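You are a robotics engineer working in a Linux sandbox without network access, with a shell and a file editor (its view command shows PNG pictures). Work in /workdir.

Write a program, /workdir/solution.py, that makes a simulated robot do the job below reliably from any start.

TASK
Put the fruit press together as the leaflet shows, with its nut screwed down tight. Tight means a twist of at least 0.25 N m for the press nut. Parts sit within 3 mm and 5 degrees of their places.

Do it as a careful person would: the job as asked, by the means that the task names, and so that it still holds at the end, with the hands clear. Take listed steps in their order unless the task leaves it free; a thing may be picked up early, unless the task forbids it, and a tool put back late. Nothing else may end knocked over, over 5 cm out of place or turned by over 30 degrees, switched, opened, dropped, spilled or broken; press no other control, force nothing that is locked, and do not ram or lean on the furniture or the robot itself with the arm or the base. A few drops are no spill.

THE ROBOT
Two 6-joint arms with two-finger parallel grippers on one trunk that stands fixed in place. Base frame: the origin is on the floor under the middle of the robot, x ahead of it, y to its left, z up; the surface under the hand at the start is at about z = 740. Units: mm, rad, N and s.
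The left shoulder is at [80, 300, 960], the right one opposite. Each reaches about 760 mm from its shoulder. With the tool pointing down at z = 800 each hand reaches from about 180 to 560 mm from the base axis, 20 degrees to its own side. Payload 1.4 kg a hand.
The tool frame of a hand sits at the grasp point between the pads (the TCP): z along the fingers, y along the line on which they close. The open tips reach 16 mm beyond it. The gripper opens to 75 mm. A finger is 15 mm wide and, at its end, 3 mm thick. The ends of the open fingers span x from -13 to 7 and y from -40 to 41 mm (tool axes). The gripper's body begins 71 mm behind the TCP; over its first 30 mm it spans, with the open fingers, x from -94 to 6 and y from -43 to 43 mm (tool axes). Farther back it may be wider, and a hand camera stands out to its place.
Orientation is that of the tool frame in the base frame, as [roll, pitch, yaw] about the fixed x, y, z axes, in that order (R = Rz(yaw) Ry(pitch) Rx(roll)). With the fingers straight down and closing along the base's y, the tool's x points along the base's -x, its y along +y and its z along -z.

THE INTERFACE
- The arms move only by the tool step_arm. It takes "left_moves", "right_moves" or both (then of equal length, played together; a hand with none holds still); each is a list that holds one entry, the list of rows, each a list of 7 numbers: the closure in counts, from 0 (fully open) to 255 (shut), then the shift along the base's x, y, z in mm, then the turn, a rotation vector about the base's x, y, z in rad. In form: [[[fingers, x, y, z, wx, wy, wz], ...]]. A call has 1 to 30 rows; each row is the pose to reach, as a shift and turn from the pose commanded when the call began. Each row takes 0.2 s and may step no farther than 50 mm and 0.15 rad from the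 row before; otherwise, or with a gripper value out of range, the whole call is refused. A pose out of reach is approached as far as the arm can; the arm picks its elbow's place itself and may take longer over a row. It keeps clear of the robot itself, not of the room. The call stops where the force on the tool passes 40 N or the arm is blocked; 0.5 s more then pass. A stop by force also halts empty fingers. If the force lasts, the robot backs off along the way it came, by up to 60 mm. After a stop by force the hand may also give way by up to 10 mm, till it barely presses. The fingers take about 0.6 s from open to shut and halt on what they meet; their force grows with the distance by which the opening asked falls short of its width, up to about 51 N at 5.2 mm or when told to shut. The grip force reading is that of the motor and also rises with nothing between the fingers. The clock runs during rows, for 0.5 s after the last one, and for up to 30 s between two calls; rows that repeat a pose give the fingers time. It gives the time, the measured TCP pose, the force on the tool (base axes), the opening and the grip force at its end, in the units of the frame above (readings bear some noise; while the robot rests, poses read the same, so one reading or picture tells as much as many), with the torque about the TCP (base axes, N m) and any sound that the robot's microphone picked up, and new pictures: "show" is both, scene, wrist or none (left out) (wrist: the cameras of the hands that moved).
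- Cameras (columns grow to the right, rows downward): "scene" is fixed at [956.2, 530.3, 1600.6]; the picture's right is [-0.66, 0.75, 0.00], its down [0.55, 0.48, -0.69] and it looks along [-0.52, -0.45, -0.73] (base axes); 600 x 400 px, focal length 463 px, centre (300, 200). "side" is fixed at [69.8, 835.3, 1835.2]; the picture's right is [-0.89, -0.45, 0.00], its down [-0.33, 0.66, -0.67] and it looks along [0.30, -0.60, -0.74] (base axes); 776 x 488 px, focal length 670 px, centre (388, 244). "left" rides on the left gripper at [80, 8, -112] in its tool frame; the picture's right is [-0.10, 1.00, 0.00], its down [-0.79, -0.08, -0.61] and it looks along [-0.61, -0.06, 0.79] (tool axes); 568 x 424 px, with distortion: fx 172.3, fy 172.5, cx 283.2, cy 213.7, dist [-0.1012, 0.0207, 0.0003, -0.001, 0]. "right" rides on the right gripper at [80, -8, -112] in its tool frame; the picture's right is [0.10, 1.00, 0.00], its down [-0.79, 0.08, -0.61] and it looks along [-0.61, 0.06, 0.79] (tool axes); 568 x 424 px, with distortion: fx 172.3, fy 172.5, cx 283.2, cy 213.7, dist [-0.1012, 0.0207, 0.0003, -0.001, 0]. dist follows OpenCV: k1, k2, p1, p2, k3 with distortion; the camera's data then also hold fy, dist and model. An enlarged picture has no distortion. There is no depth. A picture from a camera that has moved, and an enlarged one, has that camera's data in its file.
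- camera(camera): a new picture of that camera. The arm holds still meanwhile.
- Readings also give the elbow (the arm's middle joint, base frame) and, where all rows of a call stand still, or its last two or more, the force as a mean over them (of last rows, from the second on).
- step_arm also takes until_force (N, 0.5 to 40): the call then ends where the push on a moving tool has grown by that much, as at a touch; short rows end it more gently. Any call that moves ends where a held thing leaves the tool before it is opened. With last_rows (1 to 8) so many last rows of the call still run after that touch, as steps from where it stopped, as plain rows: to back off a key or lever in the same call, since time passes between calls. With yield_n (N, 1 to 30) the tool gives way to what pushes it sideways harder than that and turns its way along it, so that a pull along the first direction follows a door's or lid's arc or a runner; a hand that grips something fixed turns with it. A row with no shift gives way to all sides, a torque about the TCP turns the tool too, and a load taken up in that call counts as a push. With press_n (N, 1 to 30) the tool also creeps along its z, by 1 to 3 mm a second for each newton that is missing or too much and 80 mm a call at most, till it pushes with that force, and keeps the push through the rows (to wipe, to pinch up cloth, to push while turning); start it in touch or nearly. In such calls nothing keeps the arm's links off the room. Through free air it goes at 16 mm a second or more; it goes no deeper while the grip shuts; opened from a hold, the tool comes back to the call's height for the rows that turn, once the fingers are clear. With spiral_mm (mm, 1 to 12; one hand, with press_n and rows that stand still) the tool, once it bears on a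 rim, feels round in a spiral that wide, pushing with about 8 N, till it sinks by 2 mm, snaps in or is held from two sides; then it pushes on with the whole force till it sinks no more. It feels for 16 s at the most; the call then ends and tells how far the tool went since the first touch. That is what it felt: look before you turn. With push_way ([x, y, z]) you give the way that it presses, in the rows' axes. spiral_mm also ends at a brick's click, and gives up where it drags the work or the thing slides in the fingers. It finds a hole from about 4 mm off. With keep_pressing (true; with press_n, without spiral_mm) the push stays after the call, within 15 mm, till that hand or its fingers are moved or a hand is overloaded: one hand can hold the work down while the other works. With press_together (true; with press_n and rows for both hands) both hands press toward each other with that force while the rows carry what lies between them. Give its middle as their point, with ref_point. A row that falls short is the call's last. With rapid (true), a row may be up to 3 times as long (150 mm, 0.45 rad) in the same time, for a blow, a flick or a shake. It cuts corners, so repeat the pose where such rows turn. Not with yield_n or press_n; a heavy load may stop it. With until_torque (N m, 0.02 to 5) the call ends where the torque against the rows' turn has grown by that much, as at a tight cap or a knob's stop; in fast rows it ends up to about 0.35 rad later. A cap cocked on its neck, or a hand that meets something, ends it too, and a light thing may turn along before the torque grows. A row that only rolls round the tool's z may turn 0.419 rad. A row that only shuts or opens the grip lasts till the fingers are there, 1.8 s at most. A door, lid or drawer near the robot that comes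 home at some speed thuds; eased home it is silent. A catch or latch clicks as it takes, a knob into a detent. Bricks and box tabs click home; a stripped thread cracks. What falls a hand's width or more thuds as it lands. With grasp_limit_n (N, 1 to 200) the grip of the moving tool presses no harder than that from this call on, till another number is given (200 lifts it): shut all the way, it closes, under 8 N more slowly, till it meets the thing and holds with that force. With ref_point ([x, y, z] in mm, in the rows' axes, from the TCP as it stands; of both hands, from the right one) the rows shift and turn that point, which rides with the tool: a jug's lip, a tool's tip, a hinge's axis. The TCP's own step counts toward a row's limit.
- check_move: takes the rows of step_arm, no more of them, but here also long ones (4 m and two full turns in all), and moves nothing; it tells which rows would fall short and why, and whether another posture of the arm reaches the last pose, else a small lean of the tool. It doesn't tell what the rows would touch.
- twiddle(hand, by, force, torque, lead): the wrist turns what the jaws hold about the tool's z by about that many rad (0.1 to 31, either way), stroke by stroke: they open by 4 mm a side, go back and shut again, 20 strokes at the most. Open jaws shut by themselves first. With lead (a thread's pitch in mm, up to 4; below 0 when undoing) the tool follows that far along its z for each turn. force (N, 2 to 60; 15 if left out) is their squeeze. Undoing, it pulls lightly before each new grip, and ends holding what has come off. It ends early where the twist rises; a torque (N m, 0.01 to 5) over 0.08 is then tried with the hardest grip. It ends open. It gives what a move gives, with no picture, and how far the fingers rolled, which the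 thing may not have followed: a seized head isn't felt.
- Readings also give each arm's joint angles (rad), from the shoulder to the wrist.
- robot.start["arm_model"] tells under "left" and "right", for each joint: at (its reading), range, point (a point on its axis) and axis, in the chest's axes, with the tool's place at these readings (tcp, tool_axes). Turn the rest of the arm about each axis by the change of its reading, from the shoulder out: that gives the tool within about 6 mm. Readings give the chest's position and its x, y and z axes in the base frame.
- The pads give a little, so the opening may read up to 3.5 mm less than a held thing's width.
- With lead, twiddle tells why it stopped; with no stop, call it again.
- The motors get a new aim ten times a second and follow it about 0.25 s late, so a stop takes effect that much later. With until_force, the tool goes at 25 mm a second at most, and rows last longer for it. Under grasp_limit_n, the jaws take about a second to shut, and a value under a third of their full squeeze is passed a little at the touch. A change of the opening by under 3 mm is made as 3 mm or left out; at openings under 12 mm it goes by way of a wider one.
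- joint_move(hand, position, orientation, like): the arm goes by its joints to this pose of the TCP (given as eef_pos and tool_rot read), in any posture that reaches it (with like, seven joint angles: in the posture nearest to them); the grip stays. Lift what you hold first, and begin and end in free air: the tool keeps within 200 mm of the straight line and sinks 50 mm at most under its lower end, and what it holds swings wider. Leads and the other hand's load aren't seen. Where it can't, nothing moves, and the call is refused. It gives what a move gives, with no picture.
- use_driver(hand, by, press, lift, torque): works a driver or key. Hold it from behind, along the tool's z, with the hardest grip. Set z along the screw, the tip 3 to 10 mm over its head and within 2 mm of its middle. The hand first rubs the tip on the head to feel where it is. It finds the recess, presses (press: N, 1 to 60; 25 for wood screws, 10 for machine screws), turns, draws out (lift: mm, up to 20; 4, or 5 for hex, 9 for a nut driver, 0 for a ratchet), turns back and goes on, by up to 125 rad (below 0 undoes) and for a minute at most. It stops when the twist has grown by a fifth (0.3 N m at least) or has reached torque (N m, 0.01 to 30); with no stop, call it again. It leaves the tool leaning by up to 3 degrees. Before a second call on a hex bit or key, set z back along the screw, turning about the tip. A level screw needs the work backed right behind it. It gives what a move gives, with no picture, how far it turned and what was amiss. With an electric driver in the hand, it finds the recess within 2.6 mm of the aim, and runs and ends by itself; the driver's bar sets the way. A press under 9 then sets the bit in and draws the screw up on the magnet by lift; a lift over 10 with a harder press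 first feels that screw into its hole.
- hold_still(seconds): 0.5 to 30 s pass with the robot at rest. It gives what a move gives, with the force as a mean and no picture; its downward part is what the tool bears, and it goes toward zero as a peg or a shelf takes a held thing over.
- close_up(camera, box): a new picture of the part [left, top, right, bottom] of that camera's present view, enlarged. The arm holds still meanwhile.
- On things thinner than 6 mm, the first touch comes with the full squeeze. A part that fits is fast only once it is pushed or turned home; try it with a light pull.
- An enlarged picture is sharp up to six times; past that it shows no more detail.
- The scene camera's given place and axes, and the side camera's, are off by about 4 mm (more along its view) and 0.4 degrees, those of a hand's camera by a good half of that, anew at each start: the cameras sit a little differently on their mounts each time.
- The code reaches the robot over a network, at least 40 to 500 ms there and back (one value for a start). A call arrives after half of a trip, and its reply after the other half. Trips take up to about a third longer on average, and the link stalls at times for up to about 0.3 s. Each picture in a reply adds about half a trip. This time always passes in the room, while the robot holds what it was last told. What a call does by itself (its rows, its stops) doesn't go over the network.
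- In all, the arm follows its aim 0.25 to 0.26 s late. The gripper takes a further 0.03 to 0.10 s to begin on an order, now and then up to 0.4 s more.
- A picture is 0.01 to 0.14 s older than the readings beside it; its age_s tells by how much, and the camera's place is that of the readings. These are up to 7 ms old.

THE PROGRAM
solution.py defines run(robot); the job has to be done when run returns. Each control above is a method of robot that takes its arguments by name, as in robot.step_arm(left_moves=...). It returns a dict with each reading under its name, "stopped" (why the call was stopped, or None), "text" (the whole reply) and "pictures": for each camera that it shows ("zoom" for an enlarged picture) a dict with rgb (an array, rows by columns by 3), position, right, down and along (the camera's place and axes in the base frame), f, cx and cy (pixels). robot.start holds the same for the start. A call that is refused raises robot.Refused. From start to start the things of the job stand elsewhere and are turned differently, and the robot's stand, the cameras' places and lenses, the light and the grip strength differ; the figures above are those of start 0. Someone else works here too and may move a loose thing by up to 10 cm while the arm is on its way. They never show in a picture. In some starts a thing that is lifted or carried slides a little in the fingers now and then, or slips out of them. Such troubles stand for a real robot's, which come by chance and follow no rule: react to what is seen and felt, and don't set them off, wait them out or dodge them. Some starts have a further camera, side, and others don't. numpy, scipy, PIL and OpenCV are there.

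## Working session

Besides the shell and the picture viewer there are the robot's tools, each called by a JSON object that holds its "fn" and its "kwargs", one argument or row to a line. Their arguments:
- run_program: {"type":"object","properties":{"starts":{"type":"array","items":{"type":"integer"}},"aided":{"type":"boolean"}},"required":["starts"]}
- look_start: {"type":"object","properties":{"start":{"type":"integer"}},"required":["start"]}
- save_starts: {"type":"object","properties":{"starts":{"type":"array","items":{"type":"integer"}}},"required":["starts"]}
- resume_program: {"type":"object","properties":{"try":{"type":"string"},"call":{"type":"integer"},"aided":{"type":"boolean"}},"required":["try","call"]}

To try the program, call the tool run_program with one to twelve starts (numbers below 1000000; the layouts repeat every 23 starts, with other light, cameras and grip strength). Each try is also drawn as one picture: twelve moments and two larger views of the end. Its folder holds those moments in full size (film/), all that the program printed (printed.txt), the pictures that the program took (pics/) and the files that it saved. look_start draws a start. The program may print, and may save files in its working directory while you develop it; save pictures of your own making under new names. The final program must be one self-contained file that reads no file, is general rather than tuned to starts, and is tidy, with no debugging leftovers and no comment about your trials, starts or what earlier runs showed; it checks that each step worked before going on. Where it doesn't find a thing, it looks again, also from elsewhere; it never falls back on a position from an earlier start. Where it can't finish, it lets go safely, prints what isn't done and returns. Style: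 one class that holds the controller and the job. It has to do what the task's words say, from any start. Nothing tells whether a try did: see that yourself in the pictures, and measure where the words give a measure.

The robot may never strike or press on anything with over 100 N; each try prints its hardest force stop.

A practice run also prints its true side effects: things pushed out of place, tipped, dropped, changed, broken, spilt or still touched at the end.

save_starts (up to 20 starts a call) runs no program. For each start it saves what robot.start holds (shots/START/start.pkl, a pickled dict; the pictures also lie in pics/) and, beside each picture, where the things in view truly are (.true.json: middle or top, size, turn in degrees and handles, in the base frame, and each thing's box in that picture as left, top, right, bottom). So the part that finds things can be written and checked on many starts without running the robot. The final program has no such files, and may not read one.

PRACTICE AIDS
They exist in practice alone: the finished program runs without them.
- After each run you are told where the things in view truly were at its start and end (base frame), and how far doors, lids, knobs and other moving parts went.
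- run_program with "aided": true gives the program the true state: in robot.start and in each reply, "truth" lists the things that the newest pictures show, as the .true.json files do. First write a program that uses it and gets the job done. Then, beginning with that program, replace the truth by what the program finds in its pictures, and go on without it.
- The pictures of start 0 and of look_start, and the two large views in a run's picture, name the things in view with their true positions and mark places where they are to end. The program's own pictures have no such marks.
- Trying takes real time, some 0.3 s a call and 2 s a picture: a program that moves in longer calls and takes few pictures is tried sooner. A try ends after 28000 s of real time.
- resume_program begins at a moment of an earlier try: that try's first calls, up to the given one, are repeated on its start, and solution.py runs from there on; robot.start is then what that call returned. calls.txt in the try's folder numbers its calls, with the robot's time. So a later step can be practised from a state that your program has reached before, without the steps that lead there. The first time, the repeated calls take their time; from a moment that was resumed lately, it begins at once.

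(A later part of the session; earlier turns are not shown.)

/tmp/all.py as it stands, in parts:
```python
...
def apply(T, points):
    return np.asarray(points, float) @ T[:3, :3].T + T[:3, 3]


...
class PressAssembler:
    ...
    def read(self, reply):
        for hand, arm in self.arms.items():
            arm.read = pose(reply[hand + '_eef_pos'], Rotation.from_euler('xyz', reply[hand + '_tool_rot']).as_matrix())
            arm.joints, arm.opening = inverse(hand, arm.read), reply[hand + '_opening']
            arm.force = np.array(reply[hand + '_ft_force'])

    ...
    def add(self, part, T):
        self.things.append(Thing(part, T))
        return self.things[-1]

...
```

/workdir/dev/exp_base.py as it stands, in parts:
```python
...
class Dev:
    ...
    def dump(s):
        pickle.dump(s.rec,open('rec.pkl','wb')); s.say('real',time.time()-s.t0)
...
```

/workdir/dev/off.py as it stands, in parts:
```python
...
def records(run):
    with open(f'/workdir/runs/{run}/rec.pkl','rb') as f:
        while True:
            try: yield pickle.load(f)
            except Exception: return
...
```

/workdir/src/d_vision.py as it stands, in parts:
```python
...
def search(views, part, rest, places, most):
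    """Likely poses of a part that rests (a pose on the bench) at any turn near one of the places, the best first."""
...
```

View /workdir/pics/m037.png

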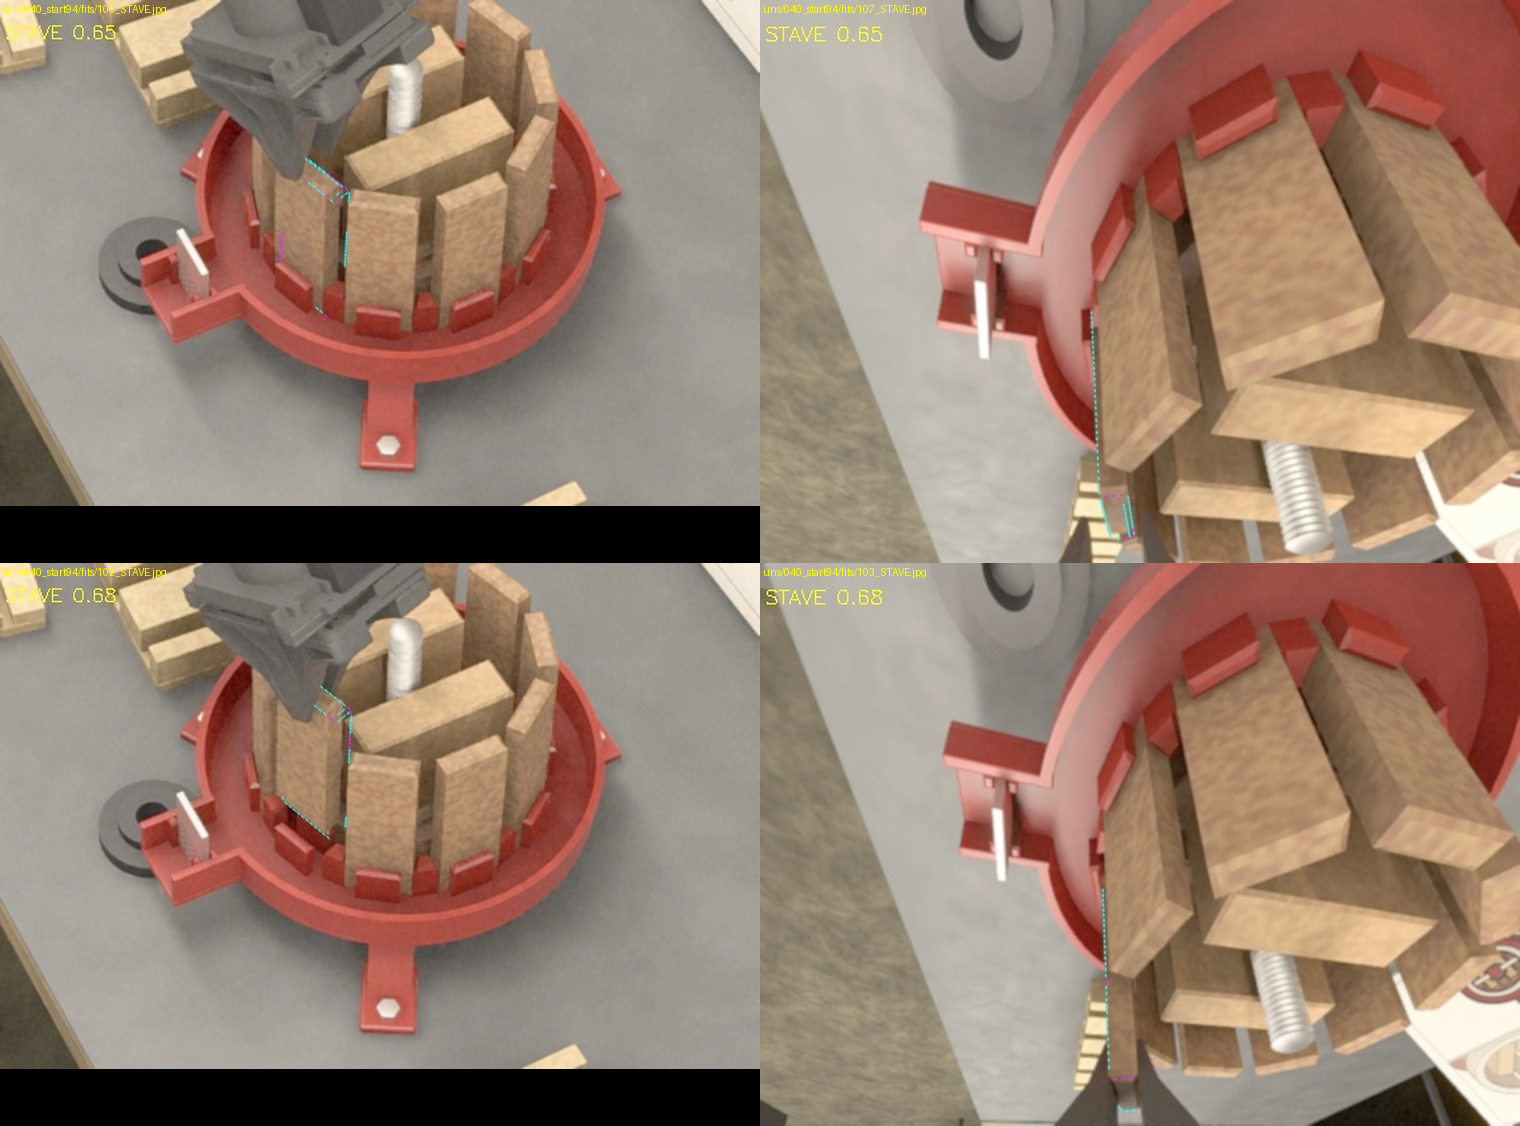

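```bash
cd /workdir && cat dev/wrap.py; cat dev/off.py; ls bench dev
```

```text
# ======================================================================== dev wrapper
import pickle, time, traceback, os, sys
np.set_printoptions(precision=2, suppress=True, linewidth=200)
_D = SimpleNamespace(log=None, t0=time.time(), clock=0, n=0, depth=0, job=None, truth=[], quiet=0, rec=None, last=None)
_NAMES = {id(v.shape): k for k, v in list(globals().items()) if hasattr(v, 'shape') and hasattr(v, 'skin')}


def say(*a):
    print('%6.1f %5.0f ' % (_D.clock, time.time() - _D.t0) + ' ' * _D.depth, *a, file=_D.log, flush=True)


def _p(T):
    return '[%.1f %.1f %.1f y%.1f t%.1f]' % (*T[:3, 3], np.degrees(yaw_of(T)), np.degrees(tilt_of(T)))


def _x(x):
    return '[%.1f %.1f %.1f | %.1f %.1f %.1f]' % (*x[:3], *np.degrees(x[3:]))


def _s(a):
    if isinstance(a, np.ndarray) and a.shape == (4, 4): return _p(a)
    if isinstance(a, np.ndarray): return str(a.ravel()) if a.size < 7 else '<%s>' % (a.shape,)
    if hasattr(a, 'merit') and hasattr(a, 'come'): return '{%s %s merit %.2f w%d/%d lean %.0f pad %s %s -> %s%s}' % (a.thing.part.name, a.hand, a.merit, a.thing.part.grips.widths[a.grip], a.thing.part.grips.spans[a.grip], np.degrees(np.arctan2(-a.come[2, 0], -a.come[2, 2])), apply(a.come, PAD).round(), _p(a.start), _p(a.end), (' NUDGE' if a.nudge else '') if a.final else ' RELAY' if not a.onward else ' HANDOVER')
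    if hasattr(a, 'merit'): return 'ways'
    if hasattr(a, 'part'): return a.part.name + _p(a.pose)
    if hasattr(a, 'skin'): return a.name
    if hasattr(a, 'rgb'): return 'v%d' % a.number
    if isinstance(a, (list, tuple)): return '(' + ' '.join(map(_s, a[:6])) + ')'
    if isinstance(a, (float, np.floating)): return '%.2f' % a
    if isinstance(a, (str, int, bool, np.bool_, type(None))): return str(a)
    if isinstance(a, SimpleNamespace) and not hasattr(a, 'planes'): return '{' + ' '.join(k + '=' + _s(v) for k, v in vars(a).items()) + '}'
    return '.'


class _Robot:
    def __init__(s, robot): s.robot, s.start, s.Refused, s.calls = robot, robot.start, robot.Refused, 0

    def __getattr__(s, name):
        def call(**kw):
            r = getattr(s.robot, name)(**kw); s.calls += 1
            _D.clock = r.get('clock', _D.clock); _D.last = r
            if r.get('truth'): _D.truth = r['truth']
            extra = [l for l in r['text'].split('\n') if not l.strip().startswith(('stops so far', 'left_', 'right_', 'clock', 'chest', 'truth', 'left joints', 'right joints'))]
            if name != 'close_up' and (r.get('stopped') or any(extra)): say('ROBOT', name, r.get('stopped'), extra)
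            return r
        return call


def _draw(view, shape, T, others, text):
    im = (255 * (view.rgb / 255) ** 0.7).astype(np.uint8)
    E = visible_edges(view, shape, T, others)
    if len(E.uv):
        for uv, w, g in zip(E.uv, E.way, nearest_peaks(*edge_peaks(view, E, 4), np.zeros(len(E.uv)), 1.2)[1]):
            t = w[::-1] * [1, -1]
            cv2.line(im, tuple(np.rint((uv - t) * 16).astype(int)), tuple(np.rint((uv + t) * 16).astype(int)), (0, 255, 255) if g > .4 else (255, 0, 255), 1, cv2.LINE_AA, 4)
    cv2.putText(im, text, (3, 30), 0, .5, (255, 255, 0))
    return im[..., ::-1]


_TRUTH = {'STAVE': 'oak stave', 'PLATE': 'half plate', 'BLOCK': 'press block', 'HOOP': 'steel hoop', 'COLLAR': 'thrust collar'}


def _truth(name, T):
    near = [t for t in _D.truth if t['name'] == _TRUTH.get(name)]
    if not near: return ''
    c = apply(T, {'STAVE': [0, 0, 50], 'PLATE': [29.5, 0, 21], 'BLOCK': [0, 0, 33], 'HOOP': [0, 0, 11.5], 'COLLAR': [0, 0, 8]}[name])
    t = min(near, key=lambda t: np.linalg.norm(c - t['centre']))
    return 'TRUE-EST %s yaw %s tilt %s' % (np.array(t['centre']) - c, t['yaw'], t['tilt'])


_fit = fit


def fit(views, shape, prior, cov, others, *a, **kw):
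    f = _fit(views, shape, prior, cov, others, *a, **kw)
    if not _D.quiet:
        name = _NAMES.get(id(shape), 'shape%d' % len(shape.looks))
        say('fit', name, _s(views), 'sup %.2f n %d' % (f.support, f.count), _x(offset(f.pose, prior)), _p(f.pose), _truth(name, f.pose))
        for v in views: cv2.imwrite('fits/%03d_%s.jpg' % (v.number, name), _draw(v, shape, f.pose, others, '%s %.2f' % (name, f.support)))
        pickle.dump(('fit', name, [(v.number, v.camera) for v in views], prior, cov, [(_NAMES.get(id(s)), T) for s, T in others], f.pose, f.support), _D.rec); _D.rec.flush()
    return f


def _wrap(name, quiet=False, result=True):
    if not hasattr(PressAssembler, name): return
    inner = getattr(PressAssembler, name)

    def outer(self, *a, **kw):
        say(name, *map(_s, a), *(k + '=' + _s(v) for k, v in kw.items())); _D.depth += 1; _D.quiet += quiet
        try: r = inner(self, *a, **kw)
        except RuntimeError as e:
            if not hasattr(e, 'said'): say('TROUBLE', e); e.said = True
            raise
        finally: _D.depth -= 1; _D.quiet -= quiet
        if r is not None and result: say(' ->', _s(r))
        return r
    setattr(PressAssembler, name, outer)


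_look, _follow = PressAssembler.look, PressAssembler.follow


def _dev_look(self, camera, points):
    v = _look(self, camera, points); _D.n += 1; v.number = _D.n
    pic = dict(_D.last['pictures']['zoom']); pic['rgb'] = cv2.imencode('.png', pic['rgb'])[1]
    pickle.dump(('view', v.number, camera, pic, v.camera, {h: (a.opening, self.tool(h)) for h, a in self.arms.items()}), _D.rec); _D.rec.flush()
    return v


def _dev_follow(self, hand, postures, *a, **kw):
    q0 = self.posture(hand)
    try: return _follow(self, hand, postures, *a, **kw)
    finally:
        arm = self.arms[hand]; T = self.tool_for(hand, postures[-1]); pt = arm.hold[:3, 3] if arm.held else PAD
        say('.', 'call', self.robot.calls, hand[0], len(postures), 'miss', apply(self.tool(hand), pt) - apply(T, pt), 'F', arm.force, 'open %.1f' % arm.opening)
        pickle.dump(('move', hand, q0, np.array(postures), self.posture(hand), inverse(hand, arm.aim), arm.joints, arm.force, _D.last[hand + '_moment'], self.load(hand), kw), _D.rec)


PressAssembler.look, PressAssembler.follow = _dev_look, _dev_follow
for _n in 'park calibrate learn_fingers survey travel do_step choose take put examine_hold lower jiggle leave hunt free_hands audit shove unload tighten strain crank choose_crank'.split(): _wrap(_n)
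_wrap('find', quiet=True); _wrap('find_base', quiet=True)
_make_out = PressAssembler.make_out


def _dev_make_out(self, thing, views, places, guesses):
    pickle.dump(('make_out', self.things.index(thing), [(v.number, v.camera) for v in views], places, guesses, _state(self), [t.lost for t in self.things]), _D.rec); _D.rec.flush()
    _D.quiet += 1
    try: r = _make_out(self, thing, views, places, guesses)
    finally: _D.quiet -= 1
    say('make_out', thing.part.name, _s(views), r, _p(thing.pose), 'truth', [(t['centre'], t['yaw'], t['tilt']) for t in _D.truth if t['name'] == _TRUTH.get(_NAMES[id(thing.part.shape)]) and (thing.part is not STAVE or t['tilt'] > 3)])
    if r: fit(views, self.with_contents(thing).shape, thing.pose, doubt(1, 1, 0.01, 0.01), self.shapes(thing, *self.contents(thing)), False)
    return r


PressAssembler.make_out = _dev_make_out


def _state(job):
    return dict(errors=job.errors, cov=job.cov, mounts=job.mounts, working=job.working, bias={h: a.bias for h, a in job.arms.items()},
                aim={h: a.aim for h, a in job.arms.items()}, closure={h: a.closure for h, a in job.arms.items()}, calls=job.robot.calls, bench=job.bench,
                things=[(_NAMES[id(t.part.shape)], t.pose, t.placed) for t in job.things],
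                held={h: ([t is a.held for t in job.things].index(True), a.hold, a.width) for h, a in job.arms.items() if a.held})


def _restore(job, st):
    job.errors, job.cov, job.mounts, job.working = st['errors'], st['cov'], st['mounts'], st['working']
    if not isinstance(job.working, set): job.working = {job.working} - {None}
    job.things = [Thing(globals()[n], T, p) for n, T, p in st['things']]; job.base = job.things[0]
    for h, a in job.arms.items(): a.bias, a.aim, a.closure, a.astray = st['bias'][h], st['aim'][h], st['closure'][h], False
    if job.cov[33, 33] > 1e-3:
        for h in SIDE:
            r = np.arange(69)[ARM[h]][REST]; job.errors[r] = 0; job.cov[r] = 0; job.cov[:, r] = 0; job.cov[r, r] = ARM_SPREAD[REST] ** 2
    job.robot.calls = st['calls']; job.bench = st['bench']
    for h, (i, hold, width) in st.get('held', {}).items(): job.arms[h].held, job.arms[h].hold, job.arms[h].first_hold, job.arms[h].width = job.things[i], hold, hold, width


def mark(job, name):
    pickle.dump(_state(job), open('states/%s.pkl' % name, 'wb')); say('=== MARK', name, 'after call', job.robot.calls)


if hasattr(PressAssembler, 'do_step'):
    _do_step = PressAssembler.do_step

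    def _dev_step(self):
        number = len(STEPS) - len(self.open_steps())
        pickle.dump(_state(self), open('states/%02d.pkl' % number, 'wb')); say('=== STEP', number, 'after call', self.robot.calls)
        return _do_step(self)
    PressAssembler.do_step = _dev_step


def _main(job):
    job.assemble()


def run(robot):
    _D.log = open('log.txt', 'w'); _D.rec = open('rec.pkl', 'wb'); _D.t0 = time.time()
    for d in ('fits', 'states'): os.makedirs(d, exist_ok=True)
    if 'scene' not in robot.start['pictures'] or 'left' not in robot.start['pictures']:
        robot.start['pictures'].update(pickle.load(open(_FROM + '/states/pictures.pkl', 'rb')))
    pickle.dump({k: v for k, v in robot.start['pictures'].items() if k != 'zoom'}, open('states/pictures.pkl', 'wb'))
    _D.job = job = PressAssembler(_Robot(robot)); _D.last = robot.start
    try: _main(job)
    except Exception: say(traceback.format_exc()); print(traceback.format_exc()[-300:])
    pickle.dump(_state(job), open('states/end.pkl', 'wb')); say('END cpu %.0f' % time.process_time())
import os
os.environ['OMP_NUM_THREADS']=os.environ['OPENBLAS_NUM_THREADS']='1'
import pickle, time, sys, json, glob
from PIL import Image
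open('/tmp/all.py','w').write(''.join(open(f).read() for f in sorted(glob.glob('/workdir/src/*.py'))))
for _f in ('/tmp/all.py','/workdir/dev/tools.py'): exec(compile(open(_f).read(),_f,'exec'))
cv2.setNumThreads(1)
np.set_printoptions(precision=2,suppress=True,linewidth=190,legacy='1.25')
def records(run):
    with open(f'/workdir/runs/{run}/rec.pkl','rb') as f:
        while True:
            try: yield pickle.load(f)
            except Exception: return
def views_of(run,want=None):
    V={}
    for r in records(run):
        if r[0]=='view' and (want is None or r[1] in want):
            _,n,name,pic,cam,arms=r; pic['rgb']=cv2.imdecode(pic['rgb'],1); v=new_view(pic); v.name=name; v.camera=cam; v.number=n; v.arms=arms; v.raw=pic['rgb']
            v.screens.append((TRUNK,pose(BENCH_Z*UP)))
            for h,(o,T) in arms.items():
                v.screens.append((gripper_shape(round(o)),T))
                if h!=name: v.screens.append((arm_shape(h,inverse(h,T)),np.eye(4)))
            V[n]=v
    return V
def job_of(run,state='end',cls=None):
    st=pickle.load(open(f'/workdir/runs/{run}/states/{state}.pkl','rb'))
    class R: start=pickle.load(open('/workdir/shots/0/start.pkl','rb')); Refused=KeyError
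    job=(cls or PressAssembler)(R)
    job.errors, job.cov, job.mounts = st['errors'], st['cov'], st['mounts']
    job.things=[Thing(globals()[n],T,p) for n,T,p in st['things']]; job.base=job.things[0]
    job.bench=np.vstack([apply(t.pose,t.part.skin) for t in job.things])
    return job
def P(T): return '[%.1f %.1f %.1f y%.1f t%.1f]' % (*T[:3, 3], np.degrees(yaw_of(T)), np.degrees(tilt_of(T)))
def X(x): return '[%.1f %.1f %.1f | %.1f %.1f %.1f]' % (*x[:3], *np.degrees(x[3:]))
bench:
009_start0.pkl
009_start1.pkl
009_start12.pkl
019_start13.pkl
019_start2.pkl
019_start3.pkl
019_start6.pkl
019_start8.pkl

dev:
au.py
ba.py
bench.py
bench_make.py
build.sh
calib.py
ch.sh
chaos.py
co.py
dims.py
e1.py
e2.py
e3.py
e4.py
exp_base.py
fake.py
fit0.py
grid.py
h1.py
h3.py
kin.py
lg.sh
lint.py
load.py
load2.py
mc.py
mcs.py
mo.py
mont.py
moved.py
multi.py
off.py
pl.py
plot.py
real.py
res.sh
sh.py
shapes0.py
spout.py
sub.py
sum.sh
t1.py
t2.py
t3.py
t4.py
t5.py
t6.py
t7.py
tools.py
top.py
topple.py
u1.py
u2.py
u3.py
u4.py
u5.py
u6.py
u7.py
u8.py
u9.py
v1.py
v2.py
v3.py
v4.py
v5.py
v6.py
v8.py
v9.py
vis.py
vw.py
w1.py
w2.py
w3.py
w4.py
w5.py
w6.py
wrap.py
x0.py
x1.py
x2.py
x3.py
x4.py
y1.py
y2.py
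y3.py
z1.py
z2.py
z3.py
z4.py
z5.py
```

```bash
cd /workdir && sed -n 200,280p src/d_vision.py; grep -n "LOOKS\|TRUST\|CHANNELS" src/a_geo.py src/b_solid.py src/c_parts.py | head -20
```

```text
                    scores[keep] += agreement(view, edges, uv, blur) * match[keep]
        found += [(scores[i], shifted(T, shifts[i])) for i in np.argsort(-scores)[:6] if scores[i] > 0]
    return distinct(part, [T for _, T in sorted(found, key=by_score, reverse=True)], most)


def colour_gains(view, others):
    """For each look and each third pixel, how much better (-1 to 1) that look explains the colour than the known things
    do; and how far off those are."""
    pixels = np.mgrid[1:view.size[0] - 1:3, 1:view.size[1] - 1:3].transpose(1, 2, 0)
    flat = pixels.reshape(-1, 2)
    reach, _, look = first_hits(view, unit(level((flat - view.centre) / view.f, 1)) @ view.camera[:3, :3].T, others)
    shades = np.log(sample(cv2.blur(view.rgb, (3, 3)), flat) + 8) @ CHANNELS.T
    shades -= np.median(shades - LOOKS[look], 0)
    own, known, weights = LOOKS[:, None], LOOKS[look], TRUST * [0.5, 1, 1]
    gains = np.minimum((shades - known) ** 2 @ weights, 1) - (shades - own) ** 2 @ weights
    gains /= np.minimum((own - known) ** 2 @ weights, 1) + 0.2
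    return gains.clip(-1, 1), reach.reshape(pixels.shape[:2])


def colour_gauge(views, others):
    """A function that tells for sets of points, and their looks, how well the views' colours bear them out."""
    maps = [colour_gains(view, others) for view in views]

    def gauge(points, looks):
        total = 0
        for view, (gains, reach) in zip(views, maps):
            cells = np.moveaxis(project(view, points)[0] // 3, -1, 0).clip(-1, 1000).astype(int)
            index = np.ravel_multi_index(cells, reach.shape, 'clip')
            unhidden = np.linalg.norm(points - view.camera[:3, 3], axis=-1) < reach.ravel()[index] + 2
            total += gains[looks, index] * (in_frame(view, points) & unhidden)
        return total.mean(-1) / len(views)

    return gauge


def search_tumbled(gauge, part, places, most):
    """Likely poses of a part in any attitude over the places, by a colour gauge, the best first."""
    rng = np.random.default_rng(0)
    points = np.vstack([places + height * UP for height in range(4, 170, 6)])
    points = points[np.argsort(-gauge(points[:, None], part.shape.looks[0]))[:400]]
    R = Rotation.random(8000, random_state=0).as_matrix()
    middles = rng.choice(points, len(R)) + np.einsum('nab,nb->na', R, part.middle - rng.choice(part.core, len(R)))

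    def scores(middles, R):
        core = middles[..., None, :] + (part.core - part.middle) @ np.swapaxes(R, -1, -2)
        return gauge(core, part.core_looks) - np.maximum(BENCH_Z - core[..., 2].min(-1), 0) / 50

    keep = np.argsort(-scores(middles, R))[:40]
    middles, R = middles[keep], R[keep]
    for spread in np.geomspace(8, 1, 12):
        steps = rng.normal(size=(2, 40, 50, 3)) * spread * np.linspace(0, 1, 50)[:, None]
        middles = middles[:, None] + steps[0]
        R = Rotation.from_rotvec(steps[1].reshape(-1, 3) / 20).as_matrix().reshape(40, 50, 3, 3) @ R[:, None]
        best = np.arange(40), scores(middles, R).argmax(1)
        middles, R = middles[best], R[best]
    return distinct(part, pose(middles - R @ part.middle, R)[np.argsort(-scores(middles, R))], most)


def likeness(part, T, S):
    """Of the poses in which a part looks as it does at T, the one nearest to S."""
    likes = T @ part.likes
    return likes[np.argmax((likes[:, :3, :3] * S[:3, :3]).sum((1, 2)))]


def apart(part, T, S):
    """The twist of a part's middle from the pose S to T, or to its likeness."""
    return offset(likeness(part, T, S) @ pose(part.middle), S @ pose(part.middle))


def distinct(part, poses, most):
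    """The first few of the poses that differ plainly from each other."""
    chosen = []
    for T in poses:
        if len(chosen) < most and all(np.linalg.norm(apart(part, T, S) * [1, 1, 1, 50, 50, 50]) > 16 for S in chosen):
            chosen.append(T)
    return chosen
src/b_solid.py:7:LOOKS = np.array([[0, 0, 0], [-0.45, 1.3, 0.1], [0.1, 0.42, 0.33], [0.35, 0.38, 0.5], [0.4, 0.2, 0.5],
src/b_solid.py:9:CHANNELS = np.array([[0.3, 0.6, 0.1], [1, -1, 0], [0, 1, -1]])
src/b_solid.py:10:TRUST = np.array([1.0, 4.0, 3.0])
```

```bash
cd /workdir && ls -d runs/02[6-9]* runs/03[0-8]* runs/040* | tr '\n' ' '; echo; for r in runs/0[234]*; do n=$(grep -c "TRUE-EST" $r/log.txt 2>/dev/null); [ "${n:-0}" -gt 60 ] && echo -n "$r:$n "; done; nproc; free -g | head -2; df -h /workdir | tail -1
```

```text
runs/026_start1 runs/026_start3 runs/026_start4 runs/026_start7 runs/026_start8 runs/026_start9 runs/027_start25 runs/027_start28 runs/027_start33 runs/027_start34 runs/027_start35 runs/027_start36 runs/027_start37 runs/027_start38 runs/028_start34 runs/028_start48 runs/028_start51 runs/028_start56 runs/028_start58 runs/028_start59 runs/028_start60 runs/028_start61 runs/029_start58 runs/030_start69 runs/030_start70 runs/030_start71 runs/030_start73 runs/030_start74 runs/030_start75 runs/030_start76 runs/030_start77 runs/030_start78 runs/030_start80 runs/030_start82 runs/030_start84 runs/031_start78 runs/032_start77 runs/033_start77 runs/034_start77 runs/035_start75 runs/036_start78 runs/037_start78 runs/038_start78 runs/040_start113 runs/040_start121 runs/040_start122 runs/040_start129 runs/040_start21 runs/040_start94 runs/040_start97 runs/040_start98 
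runs/021_start0:82 runs/021_start5:118 runs/023_start11:61 runs/023_start2:100 runs/023_start6:93 runs/024_start11:132 runs/026_start1:84 runs/026_start3:84 runs/026_start4:85 runs/026_start7:102 runs/026_start8:80 runs/026_start9:80 runs/027_start33:183 runs/027_start36:101 runs/027_start37:87 runs/028_start34:86 runs/028_start48:84 runs/028_start51:82 runs/028_start56:82 runs/028_start58:90 runs/028_start59:82 runs/028_start60:85 runs/028_start61:86 runs/030_start69:290 runs/030_start70:114 runs/030_start74:150 runs/030_start82:182 runs/030_start84:204 runs/040_start113:96 runs/040_start121:95 runs/040_start122:106 runs/040_start129:84 runs/040_start21:80 runs/040_start94:210 runs/040_start97:81 runs/040_start98:82 2
               total        used        free      shared  buff/cache   available
Mem:               3           0           3           0           0           3
/dev/vda        252G   12G   70G  15% /
```

```bash
cd /workdir && cat > dev/sb_make.py <<'EOF'
exec(open('/workdir/dev/off.py').read())
import re
items=[]
for run in sys.argv[1:]:
    lines=[l for l in open(f'runs/{run}/log.txt')]
    ctx=[];cur=None
    for l in lines:
        w=l.split()
        if len(w)<3: continue
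        if w[2] in('take','put','examine_hold','leave','audit','hunt','make_out','tighten','lower'): cur=w[2]+(' '+w[4] if w[2]=='examine_hold' and len(w)>4 else '')
        if w[2]=='fit': ctx.append((cur,l))
    recs=[r for r in records(run) if r[0]=='fit']
    if len(recs)!=len(ctx): print(run,'mismatch',len(recs),len(ctx)); continue
    mine=[]
    for r,(c,l) in zip(recs,ctx):
        m=re.search(r'TRUE-EST \[(.*?)\] yaw (\S+) tilt (\S+)',l)
        if not m or len(r[2])!=2 or c is None or c.split()[0] not in('examine_hold','leave','take'): continue
        name=r[1]; cl={'STAVE': [0, 0, 50], 'PLATE': [29.5, 0, 21], 'BLOCK': [0, 0, 33], 'HOOP': [0, 0, 11.5], 'COLLAR': [0, 0, 8]}[name]
        d=np.array(m.group(1).split(),float)
        mine.append(dict(run=run,ctx=c,name=name,views=r[2],prior=r[3],cov=r[4],others=r[5],pose=r[6],sup=r[7],d=d,cl=np.array(cl,float),yaw=float(m.group(2)),tilt=float(m.group(3))))
    fin=[m for m in mine if m['ctx']=='leave' and m['name']=='STAVE']
    seen=set(); first=[]
    for m in fin:
        k=tuple((m['prior'][:2,3]//15))
        if k not in seen: first.append(m['d'])
        seen.add(k)
    if len(first)<5: continue
    off=np.median(first,0)
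    want={n for m in mine for n,_ in m['views']}
    V={r[1]:r for r in records(run) if r[0]=='view' and r[1] in want}
    for m in mine: m['true']=apply(m['pose'],m['cl'])+m['d']-off
    pickle.dump((mine,V),open(f'bench/sb_{run}.pkl','wb'))
    print(run,len(mine),off,'final lateral',np.array([np.hypot(*(m['d']-off)[:2]) for m in fin]).round(1))
EOF
python dev/sb_make.py 026_start{1,3,4,7,8,9} 027_start{33,36,37} 028_start{34,48,51,56,58,59,60,61} 030_start{69,70,74,82,84} 040_start{113,121,122,129,21,94,97,98}
```

```text
026_start1 64 [-7.96 -1.84 -0.68] final lateral [0.5 0.3 0.3 0.  0.8 0.3 0.8 0.6 0.5 1.2]
026_start3 64 [ 0.95  1.23 -0.49] final lateral [0.2 0.8 0.8 0.4 0.4 0.3 0.8 0.1 0.7 0.4]
026_start4 69 [-5.26  1.03 -0.67] final lateral [0.4 0.7 0.3 0.9 0.2 0.6 0.4 0.5 0.1 4.7 0.3]
026_start7 64 [ 2.18 -3.03 -0.26] final lateral [0.3 0.9 1.  0.2 0.1 2.  0.7 1.  0.7 0.3]
026_start8 64 [ 2.01 -2.19 -0.56] final lateral [0.7 0.6 0.7 0.9 0.6 0.5 1.2 1.2 0.8 1. ]
026_start9 64 [-0.96 -0.43 -0.54] final lateral [0.8 0.8 0.8 0.8 0.4 0.9 0.9 1.  0.7 0.5]
027_start33 135 [ 3.63  0.57 -0.52] final lateral [1.1 0.2 0.6 0.4 0.5 0.6 0.7 1. ]
027_start36 69 [-1.87  0.81 -0.54] final lateral [3.2 0.9 0.3 0.  1.  0.6 0.8 0.8 1.  0.5]
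027_start37 64 [ 9.87  2.58 -0.35] final lateral [0.5 1.  0.7 0.4 0.4 1.2 1.2 0.2]
028_start34 64 [ 4.06 -0.25 -0.45] final lateral [0.8 0.2 0.1 0.6 0.7 0.3 1.4 1.8 2.  5.7]
028_start48 64 [-5.35  3.33 -0.57] final lateral [0.4 1.4 0.1 0.3 0.1 0.7 0.4 0.4 0.2 0.8]
028_start51 64 [-2.04  4.74 -0.71] final lateral [0.5 0.8 0.5 0.5 1.1 0.6 0.3 1.5 0.5 2.1]
028_start56 64 [ 4.17  0.81 -0.42] final lateral [0.7 1.  0.1 0.8 0.4 0.6 0.4 0.3 0.8 0.2]
028_start58 74 [-2.47  2.1  -0.44] final lateral [2.9 0.8 1.1 0.1 0.6 0.3 0.4 0.9 0.5 0.8 0.1]
028_start59 64 [-1.3  -0.46 -0.43] final lateral [0.5 0.5 0.1 0.4 0.1 0.5 0.5 0.5 0.9 0.4]
028_start60 64 [ 2.99 -3.39 -0.38] final lateral [0.  0.3 0.5 0.8 0.7 0.1 1.  0.8 0.5 0.1]
028_start61 64 [12.6   3.41 -0.39] final lateral [0.8 0.3 0.5 0.1 0.1 0.2 0.3 0.7 0.2 0.6]
030_start69 61 [ 4.61 -0.28 -0.29] final lateral [0.4 0.5 0.8 0.6 0.1 0.2 0.7 0.9 1.4]
030_start70 64 [-7.63  1.37 -0.57] final lateral [0.9 0.4 0.3 0.2 1.1 0.3 0.4 0.  0.3 0.7]
030_start74 65 [ 1.06 -0.2  -0.55] final lateral [0.2 0.4 0.3 0.7 0.3 0.4 0.2 0.8 0.7 6.7 0.6]
030_start82 56 [ 1.9   1.49 -0.49] final lateral [0.5 0.4 0.3 0.6 0.5 0.  0.7 0.6 0.8]
030_start84 77 [11.05  1.89 -0.46] final lateral [0.9 0.5 0.8 0.7 0.3 0.8 0.4 0.8 1.6 0.6]
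040_start113 64 [ 0.12 -2.91 -0.47] final lateral [1.  1.1 0.6 1.1 0.7 0.1 1.  0.8 0.1 0.6]
040_start121 79 [ 2.72 -0.78 -0.38] final lateral [0.6 0.8 0.9 0.8 0.8 0.6 0.8 0.5 0.7 2.2 2.2 3.3 2.2]
040_start122 88 [-0.73  1.45 -0.38] final lateral [0.6 1.4 0.6 0.4 0.5 0.6 1.  0.6 0.2 5.8 5.  4.6 0.3]
040_start129 64 [ 3.67 -1.89 -0.32] final lateral [0.7 0.3 0.7 0.5 0.4 0.2 2.4 0.4 1.2 0.5]
040_start21 64 [ 0.39 -0.28 -0.41] final lateral [0.5 0.1 0.4 0.7 1.  0.  0.7 1.3 0.4 0.9]
040_start94 148 [-8.52  0.57 -0.41] final lateral [0.6 0.5 0.3 0.5 0.1 0.6 0.8 0.5 0.7 4.3 5.6 4.6 5.6 4.6 4.8 4.8 4.7 4. ]
040_start97 64 [ 3.35 -1.36 -0.46] final lateral [0.5 0.5 0.3 0.4 0.2 0.8 0.6 0.3 0.4 7. ]
040_start98 64 [ 2.47 -6.38 -0.47] final lateral [1.3 1.1 0.8 0.3 1.  0.4 1.1 0.5 0.6 0.6]
```

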